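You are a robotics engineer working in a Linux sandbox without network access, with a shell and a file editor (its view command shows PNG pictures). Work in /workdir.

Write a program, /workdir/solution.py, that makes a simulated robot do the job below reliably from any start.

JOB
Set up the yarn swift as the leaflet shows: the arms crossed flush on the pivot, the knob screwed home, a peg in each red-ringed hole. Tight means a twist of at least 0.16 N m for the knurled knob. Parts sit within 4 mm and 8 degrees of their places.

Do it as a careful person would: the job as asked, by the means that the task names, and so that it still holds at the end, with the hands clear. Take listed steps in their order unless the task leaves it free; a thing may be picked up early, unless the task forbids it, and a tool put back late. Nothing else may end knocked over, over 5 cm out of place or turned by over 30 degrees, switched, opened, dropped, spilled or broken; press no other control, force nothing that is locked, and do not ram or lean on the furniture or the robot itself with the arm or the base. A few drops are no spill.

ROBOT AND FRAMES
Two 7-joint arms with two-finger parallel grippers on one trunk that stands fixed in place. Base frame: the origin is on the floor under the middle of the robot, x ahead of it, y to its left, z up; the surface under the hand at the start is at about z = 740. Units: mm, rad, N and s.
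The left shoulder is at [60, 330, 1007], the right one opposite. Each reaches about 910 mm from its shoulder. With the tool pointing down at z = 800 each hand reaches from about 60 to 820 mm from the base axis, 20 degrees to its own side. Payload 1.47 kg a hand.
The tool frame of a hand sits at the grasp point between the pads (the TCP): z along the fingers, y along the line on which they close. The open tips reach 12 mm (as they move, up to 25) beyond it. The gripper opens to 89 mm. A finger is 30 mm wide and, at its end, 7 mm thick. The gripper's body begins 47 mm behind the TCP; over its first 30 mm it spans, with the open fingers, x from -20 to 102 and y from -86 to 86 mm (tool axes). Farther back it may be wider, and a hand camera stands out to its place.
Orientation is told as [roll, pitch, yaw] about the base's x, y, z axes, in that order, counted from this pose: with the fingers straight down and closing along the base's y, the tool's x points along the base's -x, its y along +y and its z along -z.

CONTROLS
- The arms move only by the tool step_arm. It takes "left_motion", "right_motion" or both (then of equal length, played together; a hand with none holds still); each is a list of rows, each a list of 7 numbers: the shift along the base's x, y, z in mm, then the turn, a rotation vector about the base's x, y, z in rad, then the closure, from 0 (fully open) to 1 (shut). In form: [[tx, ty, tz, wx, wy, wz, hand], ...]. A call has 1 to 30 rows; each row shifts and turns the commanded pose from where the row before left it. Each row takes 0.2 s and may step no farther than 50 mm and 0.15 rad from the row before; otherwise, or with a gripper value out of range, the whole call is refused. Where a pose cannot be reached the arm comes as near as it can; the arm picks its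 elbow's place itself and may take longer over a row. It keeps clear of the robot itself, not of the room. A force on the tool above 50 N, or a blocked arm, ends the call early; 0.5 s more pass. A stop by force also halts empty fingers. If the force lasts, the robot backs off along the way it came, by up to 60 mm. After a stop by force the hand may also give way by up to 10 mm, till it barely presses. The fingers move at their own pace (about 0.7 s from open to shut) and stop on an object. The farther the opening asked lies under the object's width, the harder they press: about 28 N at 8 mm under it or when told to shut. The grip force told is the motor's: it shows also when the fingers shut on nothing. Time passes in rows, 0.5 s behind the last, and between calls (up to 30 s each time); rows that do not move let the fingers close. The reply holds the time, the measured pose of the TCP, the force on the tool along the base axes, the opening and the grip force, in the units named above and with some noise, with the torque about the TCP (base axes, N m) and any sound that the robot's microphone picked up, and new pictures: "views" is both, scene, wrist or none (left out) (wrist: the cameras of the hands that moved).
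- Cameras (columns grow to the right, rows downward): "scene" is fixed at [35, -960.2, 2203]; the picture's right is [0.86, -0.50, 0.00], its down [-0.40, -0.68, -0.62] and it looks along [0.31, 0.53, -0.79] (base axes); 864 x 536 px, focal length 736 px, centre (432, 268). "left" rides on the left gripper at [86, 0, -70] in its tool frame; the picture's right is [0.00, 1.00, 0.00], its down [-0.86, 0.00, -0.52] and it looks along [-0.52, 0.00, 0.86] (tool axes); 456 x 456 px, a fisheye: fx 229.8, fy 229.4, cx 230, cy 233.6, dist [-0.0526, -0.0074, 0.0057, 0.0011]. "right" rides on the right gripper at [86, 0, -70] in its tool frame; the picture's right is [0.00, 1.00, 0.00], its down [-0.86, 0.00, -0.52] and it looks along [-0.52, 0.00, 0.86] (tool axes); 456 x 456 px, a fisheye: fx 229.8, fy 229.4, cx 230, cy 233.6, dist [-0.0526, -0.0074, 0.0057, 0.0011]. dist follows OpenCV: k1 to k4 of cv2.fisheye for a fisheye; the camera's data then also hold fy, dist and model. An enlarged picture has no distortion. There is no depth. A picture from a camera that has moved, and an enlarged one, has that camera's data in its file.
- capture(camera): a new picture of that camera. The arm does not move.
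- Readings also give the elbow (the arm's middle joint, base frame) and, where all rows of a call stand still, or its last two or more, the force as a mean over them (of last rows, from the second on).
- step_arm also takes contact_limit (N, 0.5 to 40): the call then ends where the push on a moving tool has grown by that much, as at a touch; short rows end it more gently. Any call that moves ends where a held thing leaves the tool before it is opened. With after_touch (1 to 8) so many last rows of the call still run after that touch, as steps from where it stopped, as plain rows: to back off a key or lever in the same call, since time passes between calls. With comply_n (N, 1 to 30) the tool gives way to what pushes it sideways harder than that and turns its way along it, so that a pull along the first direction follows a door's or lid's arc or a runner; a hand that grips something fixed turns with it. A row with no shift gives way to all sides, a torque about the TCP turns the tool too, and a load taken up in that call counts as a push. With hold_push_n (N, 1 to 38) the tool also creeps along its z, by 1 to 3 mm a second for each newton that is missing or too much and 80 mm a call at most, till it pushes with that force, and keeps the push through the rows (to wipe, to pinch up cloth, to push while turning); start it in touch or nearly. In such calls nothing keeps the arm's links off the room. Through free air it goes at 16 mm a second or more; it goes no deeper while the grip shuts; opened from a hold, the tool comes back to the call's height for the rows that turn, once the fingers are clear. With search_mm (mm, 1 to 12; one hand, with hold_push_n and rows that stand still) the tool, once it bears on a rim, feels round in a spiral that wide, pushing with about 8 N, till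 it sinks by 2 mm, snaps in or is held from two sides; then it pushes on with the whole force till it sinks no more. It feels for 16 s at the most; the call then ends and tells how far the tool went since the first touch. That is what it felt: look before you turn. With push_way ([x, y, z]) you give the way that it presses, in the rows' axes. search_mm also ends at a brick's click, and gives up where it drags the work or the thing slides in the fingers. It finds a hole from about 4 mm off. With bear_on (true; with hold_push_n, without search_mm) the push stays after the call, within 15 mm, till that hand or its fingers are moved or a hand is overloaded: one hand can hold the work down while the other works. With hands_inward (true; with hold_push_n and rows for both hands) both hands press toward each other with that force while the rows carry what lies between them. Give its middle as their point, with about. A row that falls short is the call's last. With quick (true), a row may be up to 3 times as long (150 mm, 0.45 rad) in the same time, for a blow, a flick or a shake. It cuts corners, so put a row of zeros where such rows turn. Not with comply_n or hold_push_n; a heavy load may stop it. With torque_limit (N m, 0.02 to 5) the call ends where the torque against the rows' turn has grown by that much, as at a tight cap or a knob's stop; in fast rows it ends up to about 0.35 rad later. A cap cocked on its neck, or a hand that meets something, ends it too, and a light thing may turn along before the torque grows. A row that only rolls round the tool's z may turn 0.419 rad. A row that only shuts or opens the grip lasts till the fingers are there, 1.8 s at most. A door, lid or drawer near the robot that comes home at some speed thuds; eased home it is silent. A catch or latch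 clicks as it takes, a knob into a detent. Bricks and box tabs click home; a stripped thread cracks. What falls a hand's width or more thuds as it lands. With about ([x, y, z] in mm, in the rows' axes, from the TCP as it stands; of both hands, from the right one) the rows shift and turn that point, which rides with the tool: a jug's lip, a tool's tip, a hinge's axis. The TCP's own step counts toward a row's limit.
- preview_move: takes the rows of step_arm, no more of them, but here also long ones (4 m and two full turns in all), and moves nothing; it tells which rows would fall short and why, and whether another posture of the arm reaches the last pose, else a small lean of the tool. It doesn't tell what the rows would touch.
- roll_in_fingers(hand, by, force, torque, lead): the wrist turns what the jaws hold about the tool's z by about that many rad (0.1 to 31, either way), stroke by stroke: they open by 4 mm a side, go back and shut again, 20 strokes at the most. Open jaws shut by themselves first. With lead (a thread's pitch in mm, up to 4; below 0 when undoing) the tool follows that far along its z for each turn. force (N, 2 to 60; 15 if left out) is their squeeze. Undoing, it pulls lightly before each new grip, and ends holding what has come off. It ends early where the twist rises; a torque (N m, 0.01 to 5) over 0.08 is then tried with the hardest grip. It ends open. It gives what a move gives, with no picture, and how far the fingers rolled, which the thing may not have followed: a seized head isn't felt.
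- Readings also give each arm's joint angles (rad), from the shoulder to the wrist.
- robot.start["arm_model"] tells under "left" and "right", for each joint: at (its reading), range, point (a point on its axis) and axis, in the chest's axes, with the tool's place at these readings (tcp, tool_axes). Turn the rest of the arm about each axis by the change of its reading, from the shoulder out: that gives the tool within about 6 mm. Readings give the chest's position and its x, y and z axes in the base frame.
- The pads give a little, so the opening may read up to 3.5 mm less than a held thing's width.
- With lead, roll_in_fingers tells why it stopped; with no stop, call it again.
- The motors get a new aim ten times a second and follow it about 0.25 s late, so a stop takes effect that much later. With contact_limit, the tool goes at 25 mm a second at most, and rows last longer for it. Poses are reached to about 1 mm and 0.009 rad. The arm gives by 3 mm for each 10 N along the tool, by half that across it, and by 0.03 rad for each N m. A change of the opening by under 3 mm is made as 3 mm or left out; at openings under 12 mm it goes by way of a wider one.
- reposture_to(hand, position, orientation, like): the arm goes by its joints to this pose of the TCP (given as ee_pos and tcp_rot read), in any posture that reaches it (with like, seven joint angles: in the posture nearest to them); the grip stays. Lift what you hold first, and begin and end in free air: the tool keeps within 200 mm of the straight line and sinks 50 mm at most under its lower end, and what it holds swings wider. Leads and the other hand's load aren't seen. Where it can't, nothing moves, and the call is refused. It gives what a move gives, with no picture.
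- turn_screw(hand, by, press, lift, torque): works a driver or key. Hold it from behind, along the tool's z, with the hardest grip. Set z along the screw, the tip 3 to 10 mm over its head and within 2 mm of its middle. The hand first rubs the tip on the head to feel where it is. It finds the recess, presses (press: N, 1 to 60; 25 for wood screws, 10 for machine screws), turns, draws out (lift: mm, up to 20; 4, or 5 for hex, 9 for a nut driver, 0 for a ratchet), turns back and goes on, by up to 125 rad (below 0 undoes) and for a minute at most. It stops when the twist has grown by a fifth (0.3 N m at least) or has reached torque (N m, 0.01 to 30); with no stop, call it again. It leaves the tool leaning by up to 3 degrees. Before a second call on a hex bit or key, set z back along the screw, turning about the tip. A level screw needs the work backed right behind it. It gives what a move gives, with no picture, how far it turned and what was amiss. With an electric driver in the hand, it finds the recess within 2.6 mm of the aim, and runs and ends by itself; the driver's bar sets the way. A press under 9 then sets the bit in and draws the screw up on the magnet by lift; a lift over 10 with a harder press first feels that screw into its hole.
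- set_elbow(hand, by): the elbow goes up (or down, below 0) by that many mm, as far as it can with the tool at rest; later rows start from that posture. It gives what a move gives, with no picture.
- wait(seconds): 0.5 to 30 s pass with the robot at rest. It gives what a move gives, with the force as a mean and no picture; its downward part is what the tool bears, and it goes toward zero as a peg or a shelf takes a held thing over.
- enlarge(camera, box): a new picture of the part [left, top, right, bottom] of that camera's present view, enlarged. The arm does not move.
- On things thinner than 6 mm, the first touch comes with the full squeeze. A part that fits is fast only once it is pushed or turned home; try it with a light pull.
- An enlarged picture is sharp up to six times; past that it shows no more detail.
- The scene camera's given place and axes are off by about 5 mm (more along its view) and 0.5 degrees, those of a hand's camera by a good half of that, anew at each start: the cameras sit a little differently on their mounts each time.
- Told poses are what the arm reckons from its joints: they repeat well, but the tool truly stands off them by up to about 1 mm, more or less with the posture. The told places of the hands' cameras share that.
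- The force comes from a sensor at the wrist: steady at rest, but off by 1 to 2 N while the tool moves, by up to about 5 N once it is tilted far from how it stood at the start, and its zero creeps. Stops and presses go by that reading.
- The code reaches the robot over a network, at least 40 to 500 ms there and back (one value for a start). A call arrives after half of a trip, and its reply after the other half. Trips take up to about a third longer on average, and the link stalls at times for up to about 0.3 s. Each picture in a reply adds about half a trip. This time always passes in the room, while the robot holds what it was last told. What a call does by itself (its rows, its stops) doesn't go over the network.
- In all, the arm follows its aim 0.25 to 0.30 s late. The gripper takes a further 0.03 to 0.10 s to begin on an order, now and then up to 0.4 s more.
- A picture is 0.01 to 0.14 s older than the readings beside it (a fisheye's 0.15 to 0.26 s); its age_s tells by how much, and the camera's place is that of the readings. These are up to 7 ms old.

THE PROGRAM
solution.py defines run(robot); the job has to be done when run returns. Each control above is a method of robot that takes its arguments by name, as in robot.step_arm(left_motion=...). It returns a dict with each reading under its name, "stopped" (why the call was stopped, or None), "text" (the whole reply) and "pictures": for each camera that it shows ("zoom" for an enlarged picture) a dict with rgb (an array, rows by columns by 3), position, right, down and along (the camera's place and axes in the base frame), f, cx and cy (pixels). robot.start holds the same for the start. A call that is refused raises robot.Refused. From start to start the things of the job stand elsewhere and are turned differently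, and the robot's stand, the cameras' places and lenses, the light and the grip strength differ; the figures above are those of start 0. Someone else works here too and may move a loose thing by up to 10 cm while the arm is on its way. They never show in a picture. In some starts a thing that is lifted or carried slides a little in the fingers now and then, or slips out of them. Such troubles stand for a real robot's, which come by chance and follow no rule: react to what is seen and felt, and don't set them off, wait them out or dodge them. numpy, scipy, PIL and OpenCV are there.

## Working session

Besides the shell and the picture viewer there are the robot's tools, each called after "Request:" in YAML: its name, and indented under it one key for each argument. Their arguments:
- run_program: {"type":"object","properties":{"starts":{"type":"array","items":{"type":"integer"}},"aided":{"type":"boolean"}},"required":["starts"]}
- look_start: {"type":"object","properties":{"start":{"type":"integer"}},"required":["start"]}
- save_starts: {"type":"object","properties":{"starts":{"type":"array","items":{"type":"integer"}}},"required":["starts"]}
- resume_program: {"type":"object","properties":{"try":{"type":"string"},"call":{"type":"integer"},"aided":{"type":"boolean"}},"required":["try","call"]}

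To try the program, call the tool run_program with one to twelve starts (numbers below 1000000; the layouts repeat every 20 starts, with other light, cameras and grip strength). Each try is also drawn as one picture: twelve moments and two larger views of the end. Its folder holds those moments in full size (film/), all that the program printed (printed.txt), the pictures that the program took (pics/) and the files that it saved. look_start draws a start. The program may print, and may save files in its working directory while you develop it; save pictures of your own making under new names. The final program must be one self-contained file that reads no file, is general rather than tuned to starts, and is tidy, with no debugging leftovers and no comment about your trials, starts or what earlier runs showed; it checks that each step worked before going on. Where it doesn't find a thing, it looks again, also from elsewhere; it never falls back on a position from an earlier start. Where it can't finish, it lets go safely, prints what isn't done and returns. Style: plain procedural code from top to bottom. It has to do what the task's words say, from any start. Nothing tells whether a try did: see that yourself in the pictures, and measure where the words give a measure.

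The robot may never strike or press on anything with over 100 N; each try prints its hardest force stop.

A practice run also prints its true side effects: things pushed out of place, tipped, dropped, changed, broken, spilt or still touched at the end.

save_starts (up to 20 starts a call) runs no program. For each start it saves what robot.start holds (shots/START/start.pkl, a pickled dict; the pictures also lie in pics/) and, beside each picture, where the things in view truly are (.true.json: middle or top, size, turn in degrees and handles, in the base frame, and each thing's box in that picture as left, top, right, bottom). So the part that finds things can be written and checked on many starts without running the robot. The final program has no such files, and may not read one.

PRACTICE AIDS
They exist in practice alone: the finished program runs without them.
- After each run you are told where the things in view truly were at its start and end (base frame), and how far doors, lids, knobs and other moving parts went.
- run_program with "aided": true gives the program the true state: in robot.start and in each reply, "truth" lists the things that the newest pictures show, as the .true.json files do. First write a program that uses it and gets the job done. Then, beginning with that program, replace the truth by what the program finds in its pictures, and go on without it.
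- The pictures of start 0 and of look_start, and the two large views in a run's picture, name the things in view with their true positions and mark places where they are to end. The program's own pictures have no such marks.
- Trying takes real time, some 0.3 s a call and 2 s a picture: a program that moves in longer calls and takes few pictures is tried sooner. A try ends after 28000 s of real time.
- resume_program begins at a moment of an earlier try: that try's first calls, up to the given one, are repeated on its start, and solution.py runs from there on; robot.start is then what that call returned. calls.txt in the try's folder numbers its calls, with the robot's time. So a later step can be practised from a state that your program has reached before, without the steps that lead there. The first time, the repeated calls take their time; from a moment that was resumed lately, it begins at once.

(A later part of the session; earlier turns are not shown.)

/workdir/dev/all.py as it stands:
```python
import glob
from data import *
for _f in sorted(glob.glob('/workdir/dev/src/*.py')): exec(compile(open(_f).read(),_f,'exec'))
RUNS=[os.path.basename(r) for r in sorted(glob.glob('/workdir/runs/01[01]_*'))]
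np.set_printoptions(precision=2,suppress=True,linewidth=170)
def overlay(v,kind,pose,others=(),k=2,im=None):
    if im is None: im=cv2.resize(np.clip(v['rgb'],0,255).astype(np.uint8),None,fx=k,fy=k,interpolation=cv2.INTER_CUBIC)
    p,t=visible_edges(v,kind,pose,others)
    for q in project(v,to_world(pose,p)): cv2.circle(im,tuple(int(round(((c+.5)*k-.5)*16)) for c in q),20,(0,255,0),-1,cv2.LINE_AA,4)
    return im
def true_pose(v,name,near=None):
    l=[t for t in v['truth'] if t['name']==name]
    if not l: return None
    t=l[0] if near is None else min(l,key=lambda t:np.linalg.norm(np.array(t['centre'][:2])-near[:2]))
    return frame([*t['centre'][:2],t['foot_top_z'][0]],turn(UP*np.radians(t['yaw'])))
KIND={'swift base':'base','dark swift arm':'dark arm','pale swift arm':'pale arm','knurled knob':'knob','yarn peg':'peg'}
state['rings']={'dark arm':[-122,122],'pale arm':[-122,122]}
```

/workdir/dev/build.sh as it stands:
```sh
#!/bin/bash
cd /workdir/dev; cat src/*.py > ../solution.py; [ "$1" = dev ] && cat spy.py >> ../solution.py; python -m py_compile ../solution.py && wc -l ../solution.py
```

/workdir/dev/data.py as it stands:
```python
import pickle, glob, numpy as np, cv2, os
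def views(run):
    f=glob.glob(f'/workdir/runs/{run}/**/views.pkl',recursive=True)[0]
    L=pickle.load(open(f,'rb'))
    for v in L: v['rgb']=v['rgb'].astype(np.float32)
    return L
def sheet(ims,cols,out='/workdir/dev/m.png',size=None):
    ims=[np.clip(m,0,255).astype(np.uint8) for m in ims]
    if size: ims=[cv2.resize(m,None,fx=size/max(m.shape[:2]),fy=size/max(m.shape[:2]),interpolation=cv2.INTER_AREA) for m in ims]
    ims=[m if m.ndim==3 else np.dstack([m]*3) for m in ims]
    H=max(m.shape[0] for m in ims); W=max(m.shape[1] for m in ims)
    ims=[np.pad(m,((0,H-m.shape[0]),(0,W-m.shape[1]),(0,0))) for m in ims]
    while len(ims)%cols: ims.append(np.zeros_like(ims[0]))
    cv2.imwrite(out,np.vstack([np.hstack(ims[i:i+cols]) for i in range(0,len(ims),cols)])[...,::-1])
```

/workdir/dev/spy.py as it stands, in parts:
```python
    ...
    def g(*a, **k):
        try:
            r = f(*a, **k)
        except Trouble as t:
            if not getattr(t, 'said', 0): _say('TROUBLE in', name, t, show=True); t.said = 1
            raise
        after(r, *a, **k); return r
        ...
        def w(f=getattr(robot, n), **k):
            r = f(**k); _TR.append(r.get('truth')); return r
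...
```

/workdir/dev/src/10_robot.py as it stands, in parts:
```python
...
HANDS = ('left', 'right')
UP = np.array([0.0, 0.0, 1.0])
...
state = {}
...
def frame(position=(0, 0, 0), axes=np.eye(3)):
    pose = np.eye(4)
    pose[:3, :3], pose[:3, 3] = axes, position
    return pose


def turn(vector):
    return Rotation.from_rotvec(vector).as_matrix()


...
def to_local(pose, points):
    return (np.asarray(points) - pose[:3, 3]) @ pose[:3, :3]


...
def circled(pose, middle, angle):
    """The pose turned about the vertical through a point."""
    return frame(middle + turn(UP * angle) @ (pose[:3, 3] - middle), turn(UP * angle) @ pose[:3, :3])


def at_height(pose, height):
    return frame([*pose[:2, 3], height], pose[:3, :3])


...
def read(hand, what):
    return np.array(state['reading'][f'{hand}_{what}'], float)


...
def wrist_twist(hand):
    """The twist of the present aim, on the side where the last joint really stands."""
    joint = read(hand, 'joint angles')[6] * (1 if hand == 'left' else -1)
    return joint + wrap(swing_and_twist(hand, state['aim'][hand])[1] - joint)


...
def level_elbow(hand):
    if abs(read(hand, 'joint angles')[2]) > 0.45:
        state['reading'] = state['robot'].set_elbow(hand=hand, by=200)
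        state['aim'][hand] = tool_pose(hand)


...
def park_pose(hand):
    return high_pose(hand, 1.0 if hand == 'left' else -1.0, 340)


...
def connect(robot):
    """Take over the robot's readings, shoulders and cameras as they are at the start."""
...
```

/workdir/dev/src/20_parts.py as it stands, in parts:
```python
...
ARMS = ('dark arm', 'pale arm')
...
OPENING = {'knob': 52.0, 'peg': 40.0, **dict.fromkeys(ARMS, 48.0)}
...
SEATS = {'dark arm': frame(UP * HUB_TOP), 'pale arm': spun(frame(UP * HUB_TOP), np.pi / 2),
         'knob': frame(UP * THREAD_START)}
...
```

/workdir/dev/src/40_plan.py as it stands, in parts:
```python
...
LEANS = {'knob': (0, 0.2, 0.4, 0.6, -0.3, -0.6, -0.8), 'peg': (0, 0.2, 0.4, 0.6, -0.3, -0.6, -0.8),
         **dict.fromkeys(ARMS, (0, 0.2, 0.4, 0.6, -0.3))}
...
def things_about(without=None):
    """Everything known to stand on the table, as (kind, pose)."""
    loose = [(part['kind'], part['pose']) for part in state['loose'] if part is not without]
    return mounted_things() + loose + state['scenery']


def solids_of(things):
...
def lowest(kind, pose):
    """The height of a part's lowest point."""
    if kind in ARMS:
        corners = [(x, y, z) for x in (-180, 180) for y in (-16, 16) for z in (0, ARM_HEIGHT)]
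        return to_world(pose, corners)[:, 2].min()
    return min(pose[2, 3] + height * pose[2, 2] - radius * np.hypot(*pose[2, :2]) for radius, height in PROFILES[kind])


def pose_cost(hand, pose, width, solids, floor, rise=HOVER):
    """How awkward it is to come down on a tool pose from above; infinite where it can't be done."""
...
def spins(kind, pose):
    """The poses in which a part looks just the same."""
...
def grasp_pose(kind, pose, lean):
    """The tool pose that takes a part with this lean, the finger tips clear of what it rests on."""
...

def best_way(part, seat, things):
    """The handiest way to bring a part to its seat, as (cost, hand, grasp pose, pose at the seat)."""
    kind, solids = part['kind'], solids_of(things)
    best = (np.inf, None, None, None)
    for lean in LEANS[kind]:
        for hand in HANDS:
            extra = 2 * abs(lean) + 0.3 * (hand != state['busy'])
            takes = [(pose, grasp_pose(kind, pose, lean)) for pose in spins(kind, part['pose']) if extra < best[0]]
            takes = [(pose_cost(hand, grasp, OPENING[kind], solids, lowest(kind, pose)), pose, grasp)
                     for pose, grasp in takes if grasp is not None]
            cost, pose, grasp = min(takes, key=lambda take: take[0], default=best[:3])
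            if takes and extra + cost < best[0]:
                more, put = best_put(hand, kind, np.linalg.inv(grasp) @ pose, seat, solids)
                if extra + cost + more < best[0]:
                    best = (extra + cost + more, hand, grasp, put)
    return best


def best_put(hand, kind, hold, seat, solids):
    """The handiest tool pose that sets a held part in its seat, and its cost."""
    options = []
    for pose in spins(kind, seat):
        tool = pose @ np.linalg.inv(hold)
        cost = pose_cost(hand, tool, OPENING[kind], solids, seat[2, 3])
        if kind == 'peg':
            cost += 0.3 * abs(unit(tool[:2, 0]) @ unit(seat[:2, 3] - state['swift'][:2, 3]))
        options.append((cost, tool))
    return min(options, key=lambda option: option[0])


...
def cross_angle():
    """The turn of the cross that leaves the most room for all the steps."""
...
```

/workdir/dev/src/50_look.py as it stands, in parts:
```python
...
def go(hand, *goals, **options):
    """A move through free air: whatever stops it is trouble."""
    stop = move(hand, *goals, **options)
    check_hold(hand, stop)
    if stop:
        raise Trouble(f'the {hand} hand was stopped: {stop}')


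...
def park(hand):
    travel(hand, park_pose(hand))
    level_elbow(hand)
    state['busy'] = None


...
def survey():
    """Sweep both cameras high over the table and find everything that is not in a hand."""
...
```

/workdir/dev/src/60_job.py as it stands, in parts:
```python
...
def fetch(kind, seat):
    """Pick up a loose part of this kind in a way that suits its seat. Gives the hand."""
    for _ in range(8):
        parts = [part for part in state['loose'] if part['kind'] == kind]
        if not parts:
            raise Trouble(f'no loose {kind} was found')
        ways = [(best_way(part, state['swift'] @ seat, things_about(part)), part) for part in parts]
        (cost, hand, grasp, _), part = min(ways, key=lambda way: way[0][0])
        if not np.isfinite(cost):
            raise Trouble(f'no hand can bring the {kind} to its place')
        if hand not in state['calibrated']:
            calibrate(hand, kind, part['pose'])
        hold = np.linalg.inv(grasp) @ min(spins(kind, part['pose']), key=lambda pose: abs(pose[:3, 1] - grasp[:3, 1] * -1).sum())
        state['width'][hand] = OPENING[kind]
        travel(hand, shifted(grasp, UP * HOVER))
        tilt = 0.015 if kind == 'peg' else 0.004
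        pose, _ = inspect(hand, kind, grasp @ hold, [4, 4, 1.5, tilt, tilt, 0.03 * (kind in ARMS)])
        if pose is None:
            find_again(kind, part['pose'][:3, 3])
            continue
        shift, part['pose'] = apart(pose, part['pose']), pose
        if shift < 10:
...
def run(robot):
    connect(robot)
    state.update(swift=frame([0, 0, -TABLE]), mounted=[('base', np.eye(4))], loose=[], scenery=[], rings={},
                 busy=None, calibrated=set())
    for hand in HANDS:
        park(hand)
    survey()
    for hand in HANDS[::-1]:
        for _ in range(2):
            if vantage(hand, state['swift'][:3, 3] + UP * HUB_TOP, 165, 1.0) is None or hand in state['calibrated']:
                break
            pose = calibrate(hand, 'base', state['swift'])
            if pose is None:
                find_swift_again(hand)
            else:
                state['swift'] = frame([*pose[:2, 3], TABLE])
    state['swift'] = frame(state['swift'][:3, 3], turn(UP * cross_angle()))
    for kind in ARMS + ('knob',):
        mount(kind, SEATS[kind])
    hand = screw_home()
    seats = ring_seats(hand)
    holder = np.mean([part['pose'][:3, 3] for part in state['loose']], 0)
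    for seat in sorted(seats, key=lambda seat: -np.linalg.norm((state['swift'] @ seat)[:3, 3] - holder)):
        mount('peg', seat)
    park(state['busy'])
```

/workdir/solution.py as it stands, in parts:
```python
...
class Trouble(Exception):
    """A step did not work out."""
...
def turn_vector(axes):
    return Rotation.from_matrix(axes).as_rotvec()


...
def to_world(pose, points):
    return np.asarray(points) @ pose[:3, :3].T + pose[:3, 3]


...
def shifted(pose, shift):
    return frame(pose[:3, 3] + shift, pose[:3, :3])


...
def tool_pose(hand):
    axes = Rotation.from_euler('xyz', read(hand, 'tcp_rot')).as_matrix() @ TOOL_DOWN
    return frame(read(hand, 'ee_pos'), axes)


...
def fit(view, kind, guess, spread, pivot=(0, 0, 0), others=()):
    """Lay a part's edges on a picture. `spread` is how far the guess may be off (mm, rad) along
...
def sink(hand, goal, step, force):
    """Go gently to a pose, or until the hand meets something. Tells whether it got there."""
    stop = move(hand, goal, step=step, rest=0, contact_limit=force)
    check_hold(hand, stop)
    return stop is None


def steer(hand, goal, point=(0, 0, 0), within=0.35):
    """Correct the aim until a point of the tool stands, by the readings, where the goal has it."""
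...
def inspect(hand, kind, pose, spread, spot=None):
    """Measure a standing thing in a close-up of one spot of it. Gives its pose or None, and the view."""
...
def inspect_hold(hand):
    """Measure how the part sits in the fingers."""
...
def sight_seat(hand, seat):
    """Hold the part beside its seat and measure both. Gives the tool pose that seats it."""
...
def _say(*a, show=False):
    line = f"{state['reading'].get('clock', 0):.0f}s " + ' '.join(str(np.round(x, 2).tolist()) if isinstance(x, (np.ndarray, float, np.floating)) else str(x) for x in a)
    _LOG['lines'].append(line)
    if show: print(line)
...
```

```bash
cd /workdir/dev; python - <<'E'
s=open('src/40_plan.py').read()
a=s.index("def best_way"); b=s.index("def best_put")
s=s[:a]+'''def best_way(part, seat, things):
    """The handiest way to bring a part to its seat, as (cost, hand, grasp pose, the part's pose in the tool)."""
    kind, solids = part['kind'], solids_of(things)
    floor, best = lowest(kind, part['pose']), (np.inf, None, None, None)
    for lean in LEANS[kind]:
        grasps = [(grasp, pose) for pose in spins(kind, part['pose']) if (grasp := grasp_pose(kind, pose, lean)) is not None]
        for hand in HANDS:
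            extra = 2 * abs(lean) + 0.3 * (hand != state['busy'])
            if not grasps or extra >= best[0]:
                continue
            costs = [extra + pose_cost(hand, grasp, OPENING[kind], solids, floor) for grasp, _ in grasps]
            for index in np.argsort(costs)[:2]:
                grasp, pose = grasps[index]
                hold = np.linalg.inv(grasp) @ pose
                if costs[index] < best[0]:
                    cost = costs[index] + best_put(hand, kind, hold, seat, solids)[0]
                    best = (cost, hand, grasp, hold) if cost < best[0] else best
    return best


'''+s[b:]
open('src/40_plan.py','w').write(s)
s=open('src/60_job.py').read()
s=s.replace("(cost, hand, grasp, _), part","(cost, hand, grasp, hold), part")
s=s.replace("        hold = np.linalg.inv(grasp) @ min(spins(kind, part['pose']), key=lambda pose: abs(pose[:3, 1] - grasp[:3, 1] * -1).sum())\n","")
s=s.replace('''        park(hand)
    survey()''','''        aside = park_pose(hand)
        go(hand, at_height(state['aim'][hand], aside[2, 3]), circled(aside, aside[:3, 3], np.clip(wrist_twist(hand), -2, 2)), aside)
        level_elbow(hand)
    survey()''')
open('src/60_job.py','w').write(s)
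E
cat > tp.py <<'E'
from all import *
import json,time,pickle,sys
class R: pass
def load(s):
    r=R(); r.start=pickle.load(open(f'/workdir/shots/{s}/start.pkl','rb')); connect(r)
    T={}
    for f in glob.glob(f'/workdir/shots/{s}/pics/*.true.json'):
        J=json.load(open(f)); J=J if isinstance(J,list) else J['things']
        for t in J: T[(t['name'],tuple(t['centre']))]=t
    P=lambda t:frame([*t['centre'][:2],t['foot_top_z'][0]],turn(UP*np.radians(t['yaw'])))
    state.update(mounted=[('base',np.eye(4))],rings={},busy=None,calibrated=set())
    state['loose']=[{'kind':KIND[k[0]],'pose':P(t)} for k,t in T.items() if k[0] in KIND and k[0]!='swift base']
    state['swift']=[P(t) for k,t in T.items() if k[0]=='swift base'][0]
    state['scenery']=[('holder',p['pose']) for p in state['loose'] if p['kind']=='peg']
    return T
def dry():
    t0=time.time(); a=cross_angle(); state['swift']=frame(state['swift'][:3,3],turn(UP*a)); out=f'base {state["swift"][:2,3].round()} cross {np.degrees(a):.0f} ({time.time()-t0:.0f}s)'
    seats=[(k,SEATS[k]) for k in ARMS+('knob',)]+[('peg',SEATS[k]@frame([x,0,5])) for k in ARMS for x in(-122,122)]; worst=0
    for k,seat in seats:
        (c,h,g,hold),part=min([(best_way(p,state['swift']@seat,things_about(p)),p) for p in state['loose'] if p['kind']==k],key=lambda w:w[0][0])
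        out+=f' | {k[:2]} {c:.1f}'+(f' {h[0]} {np.arcsin(g[2,0]):.1f}' if h else ''); worst=max(worst,c)
        state['loose']=[p for p in state['loose'] if p is not part]; state['mounted'].append((k,seat)); state['busy']=h
    return out,worst
if __name__=='__main__':
    for s in range(20): load(s); print(s,dry()[0])
E
python tp.py
```

```text
0 base [ 557. -120.] cross 37 (2s) | da 1.2 r 0.0 | pa 1.3 l 0.0 | kn 1.0 r 0.0 | pe 0.7 r 0.0 | pe 1.0 r 0.0 | pe 0.7 r 0.0 | pe 0.5 r 0.0
1 base [606. -17.] cross 127 (2s) | da 1.1 l 0.0 | pa 1.1 l 0.0 | kn 1.2 r 0.0 | pe 0.9 r 0.0 | pe 0.7 r 0.0 | pe 1.7 l 0.2 | pe 0.9 r 0.0
2 base [461.  -2.] cross 105 (2s) | da 1.5 l 0.0 | pa 2.4 r 0.0 | kn 0.7 r 0.0 | pe 0.7 r 0.0 | pe 0.8 r 0.0 | pe 1.0 r 0.0 | pe 0.6 r 0.0
3 base [337.  72.] cross 52 (3s) | da 1.4 r 0.0 | pa 1.8 l -0.3 | kn 1.0 l 0.0 | pe 0.7 l 0.0 | pe 0.7 l 0.0 | pe 0.9 l 0.0 | pe 0.8 r 0.0
4 base [ 475. -150.] cross 60 (3s) | da 1.2 r 0.0 | pa 1.4 l 0.0 | kn 1.2 r 0.0 | pe 0.7 r 0.0 | pe 0.7 r 0.0 | pe 0.7 r 0.0 | pe 0.8 r 0.0
5 base [638.  85.] cross 37 (3s) | da 1.5 l 0.0 | pa 1.1 l 0.0 | kn 0.9 l 0.0 | pe 1.0 l 0.0 | pe 1.6 l 0.2 | pe 1.9 l 0.4 | pe 1.6 l 0.4
6 base [596.  72.] cross 45 (2s) | da 1.1 l 0.0 | pa 1.0 l 0.0 | kn 1.5 r 0.2 | pe 0.7 r 0.0 | pe 1.3 l 0.0 | pe 1.4 r 0.2 | pe 0.9 r 0.0
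7 base [646. -89.] cross 37 (3s) | da 1.3 r 0.0 | pa 1.6 r 0.2 | kn 1.0 r 0.0 | pe 0.7 r 0.0 | pe 2.2 l 0.4 | pe 1.6 r 0.2 | pe 0.6 r 0.0
8 base [449. -82.] cross 45 (3s) | da 1.4 r 0.0 | pa 1.7 l -0.3 | kn 1.1 r 0.0 | pe 0.7 r 0.0 | pe 0.8 r 0.0 | pe 0.7 r 0.0 | pe 0.5 r 0.0
9 base [541. -70.] cross 45 (2s) | da 1.0 r 0.0 | pa 1.2 l 0.0 | kn 1.0 l 0.0 | pe 1.0 r 0.0 | pe 1.1 r 0.0 | pe 0.7 r 0.0 | pe 0.5 r 0.0
10 base [595.  38.] cross 135 (2s) | da 1.2 l 0.0 | pa 1.2 l 0.0 | kn 1.8 r 0.2 | pe 1.2 r 0.2 | pe 0.7 r 0.0 | pe 1.5 l 0.0 | pe 0.9 r 0.0
11 base [578.  55.] cross 37 (1s) | da 1.2 r 0.0 | pa 1.3 l 0.0 | kn 1.3 r 0.0 | pe 0.7 r 0.0 | pe 1.3 l 0.0 | pe 1.3 r 0.0 | pe 0.9 r 0.0
12 base [548. 367.] cross 0 (0s) | da 1.5 l -0.3 | pa 1.6 l -0.3 | kn 0.8 l 0.0 | pe 0.8 l 0.0 | pe 0.9 l 0.0 | pe 0.7 l 0.0 | pe 0.9 l 0.0
13 base [546.   6.] cross 30 (3s) | da 1.2 r 0.0 | pa 1.3 l 0.0 | kn 0.8 l 0.0 | pe 1.0 r 0.0 | pe 1.8 r -0.3 | pe 0.7 r 0.0 | pe 0.6 r 0.0
14 base [ 641. -174.] cross 52 (2s) | da 1.0 r 0.0 | pa 1.1 r 0.0 | kn 1.8 r 0.2 | pe 0.6 r 0.0 | pe 1.4 r 0.2 | pe 1.2 r 0.2 | pe 0.5 r 0.0
15 base [555. -22.] cross 112 (3s) | da 1.1 l 0.0 | pa 1.3 l 0.0 | kn 1.4 r 0.0 | pe 0.5 r 0.0 | pe 0.6 r 0.0 | pe 1.7 r 0.2 | pe 0.6 r 0.0
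16 base [ 605. -118.] cross 15 (1s) | da 1.2 r 0.0 | pa 1.5 l 0.0 | kn 1.1 r 0.0 | pe 0.7 r 0.0 | pe 1.8 r -0.3 | pe 0.7 r 0.0 | pe 0.6 r 0.0
17 base [ 461. -203.] cross 127 (1s) | da 1.2 l 0.0 | pa 1.5 r 0.0 | kn 2.5 r -0.3 | pe 0.7 r 0.0 | pe 0.7 r 0.0 | pe 0.8 r 0.0 | pe 0.8 r 0.0
18 base [ 721. -114.] cross 45 (5s) | da 1.6 r 0.2 | pa 2.4 r 0.6 | kn 2.0 r -0.3 | pe 0.6 r 0.0 | pe 2.7 r 0.6 | pe 2.3 r 0.4 | pe 0.7 r 0.0
19 base [ 714. -182.] cross 7 (2s) | da 1.6 r 0.2 | pa 3.0 r 0.6 | kn 1.6 r 0.2 | pe 0.7 r 0.0 | pe 2.3 r 0.6 | pe 1.1 r 0.0 | pe 1.2 r 0.2
```

```bash
cd /workdir/dev; ./build.sh dev
```

```text
1244 ../solution.py
```

Request:
run_program:
  starts: [1]
  aided: true

```text
start 1: the program ran to its end; ended at 522 s after 285 calls; force stops 0; side effects: swift upper is still touched; picture: runs/013_start1/film.png
truly, at the start (base frame, mm): swift base middle [606.0, -17.0, 781.0], turned 157.0 degrees; dark swift arm middle [631.0, 196.0, 749.0], turned 0.0 degrees; pale swift arm middle [699.0, 297.0, 749.0], turned 6.0 degrees; yarn peg middle [471.0, -220.0, 800.0], turned -91.0 degrees; yarn peg middle [523.0, -221.0, 800.0], turned -91.0 degrees; yarn peg middle [575.0, -221.0, 800.0], turned -91.0 degrees; yarn peg middle [627.0, -222.0, 800.0], turned -91.0 degrees; knurled knob middle [711.0, -271.0, 751.0], turned 47.0 degrees; peg holder middle [549.0, -221.0, 750.0], turned -91.0 degrees; knob nut middle [508.0, 388.0, 752.0], turned -90.0 degrees; knob nut middle [508.0, 450.0, 752.0], turned -90.0 degrees; basket hoop middle [668.0, 430.0, 747.0], turned 0.0 degrees
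truly, at the end (base frame, mm): swift base middle [605.0, -18.0, 781.0], turned 157.0 degrees; dark swift arm middle [604.0, -18.0, 799.0], turned -51.0 degrees; pale swift arm middle [603.0, -18.0, 845.0], turned 38.0 degrees; yarn peg middle [471.0, -220.0, 800.0], turned -91.0 degrees; yarn peg middle [523.0, -221.0, 800.0], turned -91.0 degrees; yarn peg middle [575.0, -221.0, 800.0], turned -91.0 degrees; yarn peg middle [627.0, -222.0, 800.0], turned -91.0 degrees; knurled knob middle [711.0, -271.0, 751.0], turned 47.0 degrees; peg holder middle [549.0, -221.0, 750.0], turned -91.0 degrees; leaflet middle [956.0, -18.0, 873.0], turned -88.0 degrees
522s TROUBLE in set_in the pale arm would not go in
522s Traceback (most recent call last):
  File "solution.py", line 1241, in run
    _run(robot)
    ~~~~^^^^^^^
  File "solution.py", line 1191, in run
    mount(kind, SEATS[kind])
    ~~~~~^^^^^^^^^^^^^^^^^^^
  File "solution.py", line 1097, in mount
    set_in(hand, seat)
    ~~~~~~^^^^^^^^^^^^
  File "solution.py", line 1213, in g
    r = f(*a, **k)
  File "solution.py", line 1077, in set_in
    raise Trouble(f'the {state["held"][hand]["kind"]} would not go in')
<run_path>.Trouble: the pale arm would not go in
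```

```bash
cd /workdir/runs/013_start1; ls; grep -v steer log.txt | head -60 | cut -c1-200
```

```text
calls.txt
film
film.png
log.pkl
log.txt
pics
printed.txt
solution.py
48s  find base views to 10 [(0.96, 602, -17)]
48s  find dark arm views to 10 [(0.96, 632, 196), (0.32, 509, 778), (0.3, 476, -221), (0.3, 674, 805), (0.26, 941, 151)]
48s  find pale arm views to 10 [(0.96, 701, 298), (0.4, 860, 478), (0.37, 626, 718), (0.32, 575, 118), (0.31, 743, 601)]
48s  find knob views to 10 [(0.96, 707, -272), (0.7, 854, 316), (0.65, 542, 283), (0.61, 617, 832), (0.54, 665, 832)]
48s  find peg views to 10 [(1.0, 473, -221), (1.0, 524, -221), (1.0, 575, -221), (0.99, 626, -221), (0.59, 716, 850)]
48s  find leaflet views to 10 [(0.85, 869, -20), (0.74, 845, 643), (0.37, 860, 253)]
62s  fit 0 base  0.87 d [3.67, -1.14, 0.88] [0.07, 0.09, 0.0] at [605.59, -18.08, 740.88]
66s  fit 1 base  0.9 d [-0.78, -0.58, 0.05] [-0.02, -0.07, -0.0] at [604.87, -18.67, 740.93]
70s  fit 2 base  0.86 d [-0.38, 0.31, -0.09] [-0.07, -0.02, 0.0] at [604.51, -18.42, 740.84]
70s calibrate right base True [-0.5, -0.63, 0.64]
84s  fit 3 base  0.87 d [0.92, 1.2, 1.11] [0.09, 0.16, 0.0] at [605.84, -16.99, 741.11]
88s  fit 4 base  0.85 d [0.9, -0.94, -0.19] [0.11, -0.19, -0.0] at [606.91, -17.82, 740.92]
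92s  fit 5 base  0.91 d [-1.15, -1.05, 0.06] [-0.24, -0.14, 0.0] at [605.88, -19.08, 740.98]
92s calibrate left base True [0.47, 0.23, 1.32]
92s cross 127.5
100s  fit 6 dark arm  0.95 d [-1.1, -0.21, -0.13] [0.1, 0.07, 0.07] at [630.88, 195.82, 739.87]
112s fetched dark arm left w 32.1 lean 0.0 twist 0.25
115s  fit 7 dark arm held 0.93 d [1.53, 0.88, 0.19] [0.11, 0.02, 0.14] at [658.28, 19.96, 835.73]
115s  fit 8 base  0.91 d [-0.21, 0.09, -0.06] [-0.19, -0.08, 0.0] at [605.93, -18.09, 739.94]
126s  stop left stopped in row 18 (left hand): the force on the tool changed by as muc [580.1, 15.5, 834.9]
126s  lower False at [0.78, -0.25, 18.21] F [0.0, 0.2, 0.2]
139s  stop left stopped in row 17 (left hand): the force on the tool changed by as muc [579.4, 16.5, 834.7]
139s  lower False at [0.08, 0.75, 18.01] F [0.5, -0.4, -0.3]
143s  fit 9 dark arm held 0.96 d [-0.01, 0.03, -0.11] [0.04, -0.11, -0.02] at [553.27, -58.52, 835.7]
143s  fit 10 base  0.87 d [0.02, -0.03, 0.51] [-0.11, -0.02, -0.0] at [606.01, -17.98, 740.51]
157s  stop left stopped in row 18 (left hand): the force on the tool changed by as muc [580.2, 15.4, 835.1]
157s  lower False at [0.76, -0.52, 17.78] F [-0.3, 0.6, 1.0]
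165s  stop left stopped in row 18 (left hand): the force on the tool changed by as muc [580.2, 15.5, 834.4]
165s  lower False at [0.76, -0.42, 17.08] F [-0.1, -0.3, 0.0]
172s  stop left stopped in row 18 (left hand): the force on the tool changed by as muc [579.8, 16.4, 834.7]
172s  lower False at [-0.07, -0.2, 17.38] F [-0.6, -0.1, 0.5]
181s  stop left stopped in row 18 (left hand): the force on the tool changed by as muc [579.8, 16.1, 834.7]
181s  lower False at [0.73, -0.53, 17.38] F [0.1, 0.0, 0.1]
189s  stop left stopped in row 18 (left hand): the force on the tool changed by as muc [579.6, 16.3, 834.7]
189s  lower False at [0.96, 0.34, 17.38] F [-0.3, -0.1, 0.4]
194s  stop left stopped in row 6 (left hand): the force on the tool changed by as much [579.3, 14.8, 848.9]
194s  lower False at [0.29, -0.45, 31.58] F [-0.2, 0.1, 0.3]
205s  stop left stopped in row 5 (left hand): the force on the tool changed by as much [580.0, 15.2, 847.2]
205s  lower False at [0.19, -0.01, 29.88] F [0.0, 0.1, -1.6]
222s  lower True at [-0.64, 0.31, -0.72] F [-1.0, 0.8, 3.8]
226s  fit 11 dark arm  0.9 d [0.63, 0.63, -0.13] [-0.1, -0.43, 0.07] at [605.07, -17.75, 789.88]
226s sits dark arm True
231s  fit 12 pale arm  0.93 d [-1.8, -1.27, -0.24] [-0.0, -0.07, -1.09] at [699.39, 296.53, 739.76]
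241s fetched pale arm left w 32.1 lean 0.0 twist 0.16
246s  fit 13 pale arm held 0.87 d [1.48, -0.61, 0.67] [-0.11, 0.33, 0.05] at [566.36, 32.81, 835.52]
246s  fit 14 dark arm  0.88 d [0.67, 0.37, 0.02] [0.18, -0.1, 0.05] at [605.24, -17.69, 790.02]
255s  stop left stopped in row 6 (left hand): the force on the tool changed by as much [571.2, -45.1, 839.4]
255s  lower False at [0.44, -0.47, 22.64] F [0.2, -0.6, 0.0]
260s  stop left stopped in row 6 (left hand): the force on the tool changed by as much [571.0, -44.9, 839.8]
260s  lower False at [0.24, -0.27, 23.04] F [-0.3, 0.1, 0.6]
264s  fit 15 pale arm held 0.88 d [0.0, -0.03, -0.69] [-0.1, -0.53, 0.02] at [564.22, 32.49, 835.4]
264s  fit 16 dark arm  0.89 d [0.05, -0.35, -0.13] [0.2, 0.02, 0.04] at [605.27, -17.51, 789.87]
279s  stop left stopped in row 7 (left hand): the force on the tool changed by as much [571.6, -44.8, 840.2]
279s  lower False at [0.68, -0.48, 22.86] F [-0.6, -0.1, 0.3]
287s  stop left stopped in row 6 (left hand): the force on the tool changed by as much [571.5, -44.7, 840.5]
287s  lower False at [0.58, -0.38, 23.16] F [0.0, -0.4, 0.2]
308s  stop left stopped in row 6 (left hand): the force on the tool changed by as much [571.6, -43.7, 825.9]
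308s  lower False at [0.25, -0.05, 8.56] F [3.3, 1.5, -1.0]
318s  stop left stopped in row 4 (left hand): the force on the tool changed by as much [570.9, -43.5, 829.1]
318s  lower False at [0.35, 0.11, 11.76] F [1.3, 1.3, -0.8]
```

```bash
cd /workdir/runs/013_start1; sed -n 20,34p log.txt | cut -c1-150; echo; grep -v stop log.txt | sed -n '/fetched pale/,$p' | grep -v steer | cut -c1-150 | head -40; cd /workdir/dev; cat > show.py <<'E'
from all import *
import sys,pickle
run=glob.glob(f'/workdir/runs/{sys.argv[1]}*')[0]; G=pickle.load(open(run+'/log.pkl','rb')); ims=[]
for a in sys.argv[3:]:
    if a[0]=='w': ims.append(cv2.resize(G['finds'][int(a[1:])]['rgb'],None,fx=2,fy=2)); continue
    f=G['fits'][int(a)]; v=dict(f['view']); v['rgb']=v['rgb'].astype(np.float32); state['rings']=f['rings']
    ims.append(overlay(v,f['kind'],f['pose'],f['others']))
sheet(ims,min(len(ims),int(sys.argv[2])),size=min(800,1600//int(sys.argv[2])))
E
python show.py 013 3 6 7 8 13 14 11
```

```text
115s  fit 8 base  0.91 d [-0.21, 0.09, -0.06] [-0.19, -0.08, 0.0] at [605.93, -18.09, 739.94]
122s  steer [0.1, 0.2, 0.6]
126s  stop left stopped in row 18 (left hand): the force on the tool changed by as muc [580.1, 15.5, 834.9]
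126s  lower False at [0.78, -0.25, 18.21] F [0.0, 0.2, 0.2]
135s  steer [-0.41, 0.97, -0.07]
139s  stop left stopped in row 17 (left hand): the force on the tool changed by as muc [579.4, 16.5, 834.7]
139s  lower False at [0.08, 0.75, 18.01] F [0.5, -0.4, -0.3]
143s  fit 9 dark arm held 0.96 d [-0.01, 0.03, -0.11] [0.04, -0.11, -0.02] at [553.27, -58.52, 835.7]
143s  fit 10 base  0.87 d [0.02, -0.03, 0.51] [-0.11, -0.02, -0.0] at [606.01, -17.98, 740.51]
153s  steer [0.22, 0.07, -0.21]
157s  stop left stopped in row 18 (left hand): the force on the tool changed by as muc [580.2, 15.4, 835.1]
157s  lower False at [0.76, -0.52, 17.78] F [-0.3, 0.6, 1.0]
161s  steer [0.08, -0.16, 0.54]
165s  stop left stopped in row 18 (left hand): the force on the tool changed by as muc [580.2, 15.5, 834.4]
165s  lower False at [0.76, -0.42, 17.08] F [-0.1, -0.3, 0.0]

241s fetched pale arm left w 32.1 lean 0.0 twist 0.16
246s  fit 13 pale arm held 0.87 d [1.48, -0.61, 0.67] [-0.11, 0.33, 0.05] at [566.36, 32.81, 835.52]
246s  fit 14 dark arm  0.88 d [0.67, 0.37, 0.02] [0.18, -0.1, 0.05] at [605.24, -17.69, 790.02]
255s  lower False at [0.44, -0.47, 22.64] F [0.2, -0.6, 0.0]
260s  lower False at [0.24, -0.27, 23.04] F [-0.3, 0.1, 0.6]
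264s  fit 15 pale arm held 0.88 d [0.0, -0.03, -0.69] [-0.1, -0.53, 0.02] at [564.22, 32.49, 835.4]
264s  fit 16 dark arm  0.89 d [0.05, -0.35, -0.13] [0.2, 0.02, 0.04] at [605.27, -17.51, 789.87]
279s  lower False at [0.68, -0.48, 22.86] F [-0.6, -0.1, 0.3]
287s  lower False at [0.58, -0.38, 23.16] F [0.0, -0.4, 0.2]
308s  lower False at [0.25, -0.05, 8.56] F [3.3, 1.5, -1.0]
318s  lower False at [0.35, 0.11, 11.76] F [1.3, 1.3, -0.8]
322s  lower False at [0.48, -0.32, 22.96] F [0.1, -0.5, -0.1]
333s  lower False at [0.42, -0.21, 22.66] F [0.2, -0.6, 0.1]
344s  lower False at [0.22, -0.57, 22.76] F [-0.4, -0.6, 0.5]
361s  lower False at [0.08, -0.24, 8.66] F [0.2, -0.4, 0.2]
365s  fit 17 pale arm held 0.87 d [-0.01, 0.03, 0.28] [-0.23, 0.13, 0.02] at [565.07, 32.39, 835.47]
365s  fit 18 dark arm  0.88 d [0.11, 0.44, -0.23] [-0.01, -0.03, -0.03] at [604.72, -17.81, 789.77]
375s  lower False at [0.27, 0.08, 22.8] F [0.0, -0.7, 0.0]
379s  lower False at [-0.13, 0.18, 23.3] F [0.1, -0.6, 0.1]
385s  lower False at [-0.53, -0.41, 23.0] F [0.1, -0.9, 0.3]
396s  lower False at [0.67, -0.43, 23.1] F [-0.4, -0.8, 0.5]
401s  lower False at [0.87, -0.34, 23.0] F [-0.5, -0.6, 0.6]
412s  lower False at [-0.13, 1.07, 23.0] F [0.0, -0.9, 0.0]
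417s  lower False at [0.08, 0.59, 21.1] F [0.1, -0.1, -1.2]
427s  lower False at [0.38, -0.2, 9.0] F [0.3, -0.1, 0.2]
431s  fit 19 pale arm held 0.9 d [-0.06, -0.03, 0.01] [-0.07, -0.12, 0.05] at [564.65, 32.85, 835.83]
431s  fit 20 dark arm  0.89 d [-0.15, -0.17, -0.06] [0.12, 0.02, 0.06] at [604.91, -17.83, 789.94]
456s  lower False at [0.75, 0.51, 10.93] F [1.5, 0.2, -1.4]
466s  lower False at [0.35, 0.81, 8.93] F [0.2, 0.3, -0.5]
477s  lower False at [1.24, 0.38, 8.73] F [0.4, 0.4, 0.0]
488s  lower False at [1.34, 0.87, 9.53] F [1.1, 0.1, -1.4]
498s  lower False at [0.06, 0.29, 10.43] F [-0.3, 1.1, -1.1]
503s  lower False at [0.27, 0.63, 10.43] F [-1.2, 0.2, -1.6]
509s  lower False at [-0.04, -0.05, 9.03] F [-0.3, -0.4, 0.3]
519s  lower False at [-0.05, -0.78, 8.93] F [-0.5, -1.3, 0.3]
522s TROUBLE in set_in the pale arm would not go in
522s Traceback (most recent call last):
  File "solution.py", line 1241, in run
    _run(robot)
    ~~~~^^^^^^^
```

View /workdir/dev/m.png

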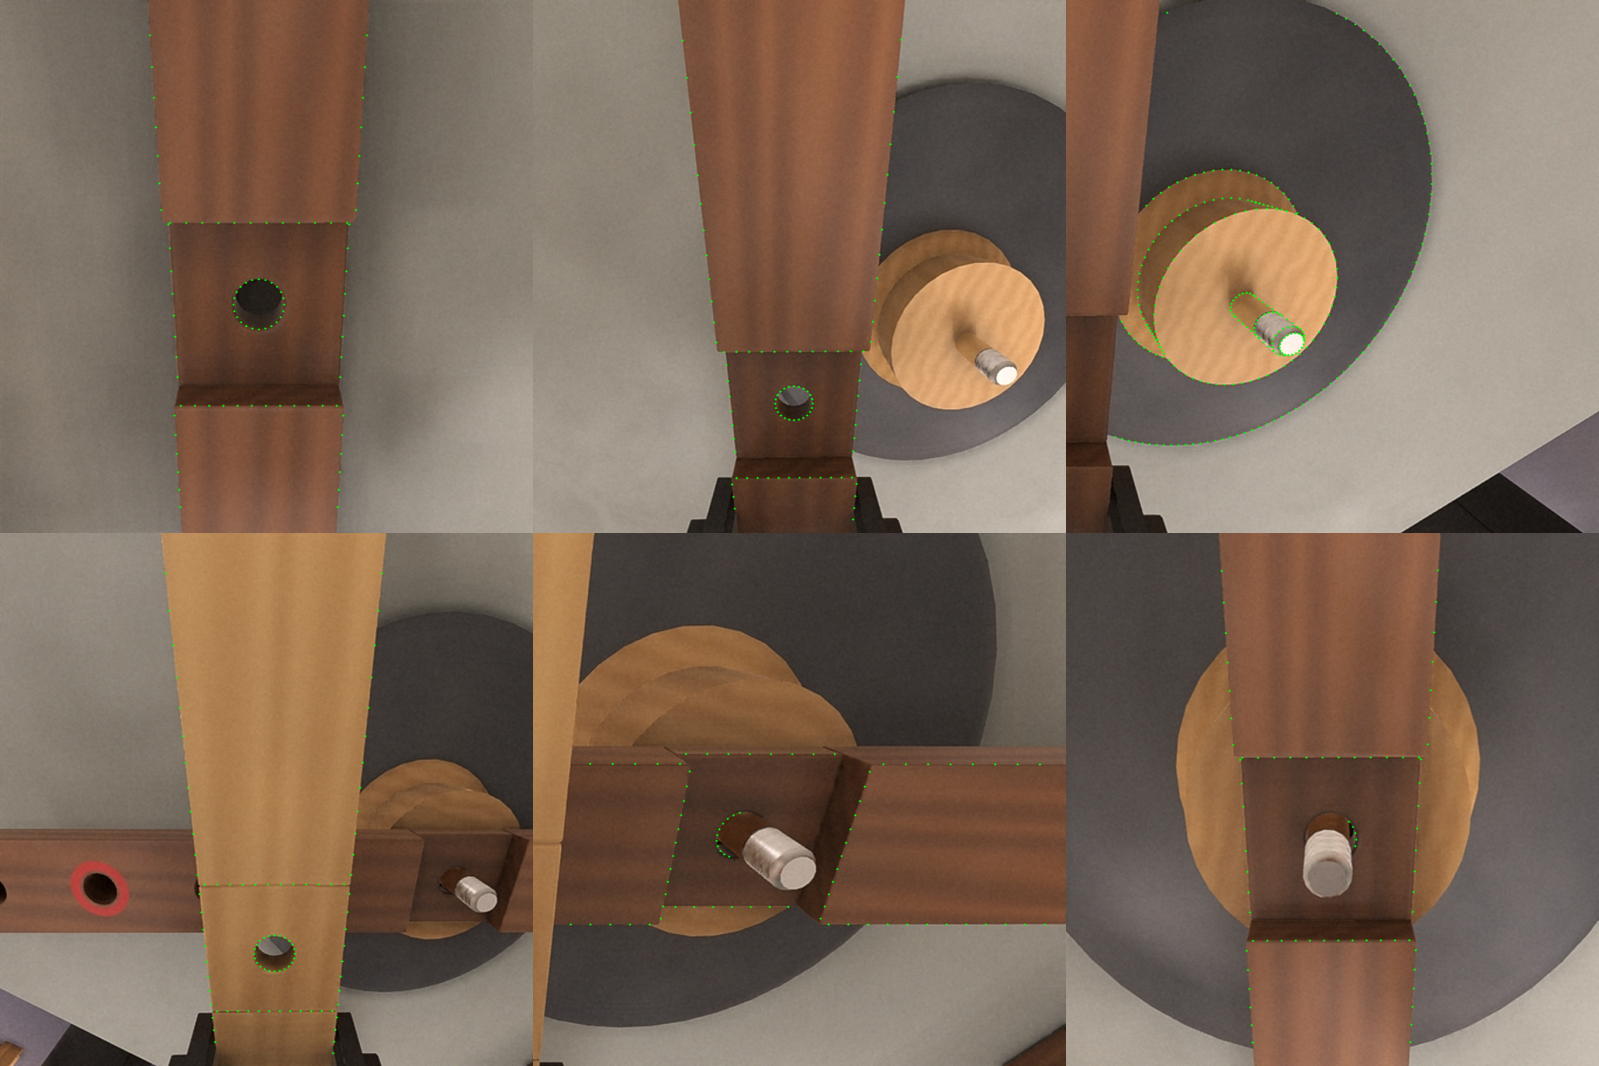

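```bash
cd /workdir/dev; cat > t.py <<'E'
from all import *
import pickle
G=pickle.load(open('../runs/013_start1/log.pkl','rb')); N={v:k for k,v in KIND.items()}
for i,f in enumerate(G['fits']):
    v=f['view']; t=[t for t in f['truth'] if t['name']==N[f['kind']]]
    print(i,f['kind'],f['pose'][:3,3], t and (t[0]['centre'],t[0]['yaw'],t[0]['tilt']), 'in tool',to_local(v['tool'],f['pose'][:3,3]), round(v['f']),round(v['cx'],1),round(v['cy'],1))
E
python t.py; sed -n 48,62p ../runs/013_start1/calls.txt | cut -c1-260
```

```text
0 base [605.59 -18.08 740.88] ([606.0, -17.0, 781.0], 157.0, 0) in tool [ 46.4    3.57 139.96] 542 239.4 413.9
1 base [604.87 -18.67 740.93] ([606.0, -17.0, 781.0], 157.0, 0) in tool [ 48.51  -1.58 141.81] 605 247.1 423.9
2 base [604.51 -18.42 740.84] ([606.0, -17.0, 781.0], 157.0, 0) in tool [ 48.28  -2.33 140.56] 678 250.3 442.4
3 base [605.84 -16.99 741.11] ([606.0, -17.0, 781.0], 157.0, 0) in tool [ 50.11  -2.28 137.65] 690 224.1 442.1
4 base [606.91 -17.82 740.92] ([606.0, -17.0, 781.0], 157.0, 0) in tool [ 48.83  -2.75 139.91] 622 220.7 425.3
5 base [605.88 -19.08 740.98] ([606.0, -17.0, 781.0], 157.0, 0) in tool [ 47.27  -0.6  140.55] 562 216.0 417.1
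6 dark arm [630.88 195.82 739.87] ([631.0, 196.0, 749.0], 0.0, 0) in tool [43.24 -0.46 81.18] 654 222.3 426.7
7 dark arm [658.28  19.96 835.73] ([659.0, 21.0, 845.0], -52.0, 0) in tool [43.06 -0.46 26.84] 327 223.6 372.6
8 base [605.93 -18.09 739.94] ([606.0, -17.0, 781.0], 157.0, 0) in tool [ 41.25  64.56 122.65] 391 -24.2 356.0
9 dark arm [553.27 -58.52 835.7 ] ([554.0, -58.0, 845.0], -52.0, 0) in tool [43.06 -0.47 26.87] 317 232.0 377.8
10 base [606.01 -17.98 740.51] ([606.0, -17.0, 781.0], 157.0, 0) in tool [ 43.42 -67.05 122.03] 382 484.3 363.9
11 dark arm [605.07 -17.75 789.88] ([605.0, -17.0, 799.0], -53.0, 0) in tool [42.39 -0.55 79.7 ] 649 227.8 422.0
12 pale arm [699.39 296.53 739.76] ([699.0, 297.0, 749.0], 6.0, 0) in tool [41.88  0.05 81.27] 655 229.6 423.2
13 pale arm [566.36  32.81 835.52] ([566.0, 33.0, 845.0], 38.0, 0) in tool [43.58 -0.35 27.02] 325 234.8 375.0
14 dark arm [605.24 -17.69 790.02] ([605.0, -17.0, 799.0], -53.0, 0) in tool [43.41 63.33 72.79] 562 -86.9 392.3
15 pale arm [564.22  32.49 835.4 ] ([564.0, 33.0, 845.0], 38.0, 0) in tool [43.66 -0.32 27.32] 316 229.2 379.4
16 dark arm [605.27 -17.51 789.87] ([605.0, -17.0, 799.0], -53.0, 0) in tool [45.02 64.33 72.78] 557 -88.4 396.5
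17 pale arm [565.07  32.39 835.47] ([565.0, 33.0, 845.0], 37.0, 0) in tool [43.63 -0.32 27.15] 317 230.6 381.1
18 dark arm [604.72 -17.81 789.77] ([605.0, -17.0, 799.0], -53.0, 0) in tool [44.7  63.65 72.82] 553 -85.2 394.0
19 pale arm [564.65  32.85 835.83] ([564.0, 33.0, 845.0], 38.0, 0) in tool [43.59 -0.32 27.05] 317 230.6 380.3
20 dark arm [604.91 -17.83 789.94] ([605.0, -17.0, 799.0], -52.0, 0) in tool [44.53 64.58 72.67] 557 -88.4 395.0
48 111.9 s step_arm
49 114.8 s step_arm
50 115.2 s enlarge
51 115.9 s enlarge
52 118.2 s step_arm
53 120.2 s step_arm
54 121.5 s step_arm
55 126.1 s step_arm
56 128.1 s step_arm
57 129.5 s step_arm
58 130.8 s step_arm
59 132.2 s step_arm
60 133.6 s step_arm
61 135.1 s step_arm
62 139.4 s step_arm
```

```bash
cd /workdir/dev; cat > x1.py <<'E'

_cu=close_up
def close_up(hand,points):
    v=_cu(hand,points); d=np.linalg.inv(tool_pose(hand))@v['tool']
    _say('   view-tool',d[:3,3],np.degrees(turn_vector(d[:3,:3])))
    return v
_sf=set_fingers
def set_in(hand,seat):
    held=state['held'][hand]
    for rep in range(2):
        put=sight_seat(hand,seat); _say('put',put[:3,3],'hold',held['hold'][:3,3])
        go(hand,at_height(put,state['aim'][hand][2,3]),step=15)
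        for h in (36,21):
            sink(hand,shifted(put,UP*h),1.2,4); steer(hand,shifted(put,UP*h),held['hold'][:3,3])
            _say('h',h,'believed',(tool_pose(hand)@held['hold'])[:3,3]-(state['swift']@seat)[:3,3],'F',read(hand,'wrist_force'))
            inspect_hold(hand); a=tool_pose(hand)@held['hold']
            b,v=inspect(hand,'base',state['swift'],[2,2,1,.004,.004,0])
            _say('   seen',a[:3,3],b is not None and to_world(b,UP*70))
        v=close_up(hand,to_world(a,[[-20,0,18],[20,0,18]])); fit(v,'dark arm',a,[1,1,1,.01,.01,.01],UP*9,[('base',state['swift'])])
        go(hand,shifted(put,UP*46),step=5)
    raise Trouble('end')
E
./build.sh dev; cat x1.py >> ../solution.py
```

```text
1244 ../solution.py
```

Request:
run_program:
  starts: [1]
  aided: true

```text
start 1: the program ran to its end; ended at 165 s after 85 calls; force stops 0; side effects: swift lower is still touched; picture: runs/014_start1/film.png
truly, at the start (base frame, mm): swift base middle [606.0, -17.0, 781.0], turned 157.0 degrees; dark swift arm middle [631.0, 196.0, 749.0], turned 0.0 degrees; pale swift arm middle [699.0, 297.0, 749.0], turned 6.0 degrees; yarn peg middle [471.0, -220.0, 800.0], turned -91.0 degrees; yarn peg middle [523.0, -221.0, 800.0], turned -91.0 degrees; yarn peg middle [575.0, -221.0, 800.0], turned -91.0 degrees; yarn peg middle [627.0, -222.0, 800.0], turned -91.0 degrees; knurled knob middle [711.0, -271.0, 751.0], turned 47.0 degrees; peg holder middle [549.0, -221.0, 750.0], turned -91.0 degrees; knob nut middle [508.0, 388.0, 752.0], turned -90.0 degrees; knob nut middle [508.0, 450.0, 752.0], turned -90.0 degrees; basket hoop middle [668.0, 430.0, 747.0], turned 0.0 degrees
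truly, at the end (base frame, mm): swift base middle [606.0, -17.0, 781.0], turned 157.0 degrees; dark swift arm middle [605.0, -18.0, 845.0], turned -53.0 degrees; pale swift arm middle [699.0, 297.0, 749.0], turned 6.0 degrees; yarn peg middle [471.0, -220.0, 800.0], turned -91.0 degrees; yarn peg middle [523.0, -221.0, 800.0], turned -91.0 degrees; yarn peg middle [575.0, -221.0, 800.0], turned -91.0 degrees; yarn peg middle [627.0, -222.0, 800.0], turned -91.0 degrees; knurled knob middle [711.0, -271.0, 751.0], turned 47.0 degrees; peg holder middle [549.0, -221.0, 750.0], turned -91.0 degrees; leaflet middle [956.0, -18.0, 873.0], turned -88.0 degrees; knob nut middle [508.0, 388.0, 752.0], turned -90.0 degrees; basket hoop middle [668.0, 430.0, 747.0], turned 0.0 degrees
165s Traceback (most recent call last):
  File "solution.py", line 1241, in run
    _run(robot)
    ~~~~^^^^^^^
  File "solution.py", line 1191, in run
    mount(kind, SEATS[kind])
    ~~~~~^^^^^^^^^^^^^^^^^^^
  File "solution.py", line 1097, in mount
    set_in(hand, seat)
    ~~~~~~^^^^^^^^^^^^
  File "solution.py", line 1265, in set_in
    raise Trouble('end')
<run_path>.Trouble: end
```

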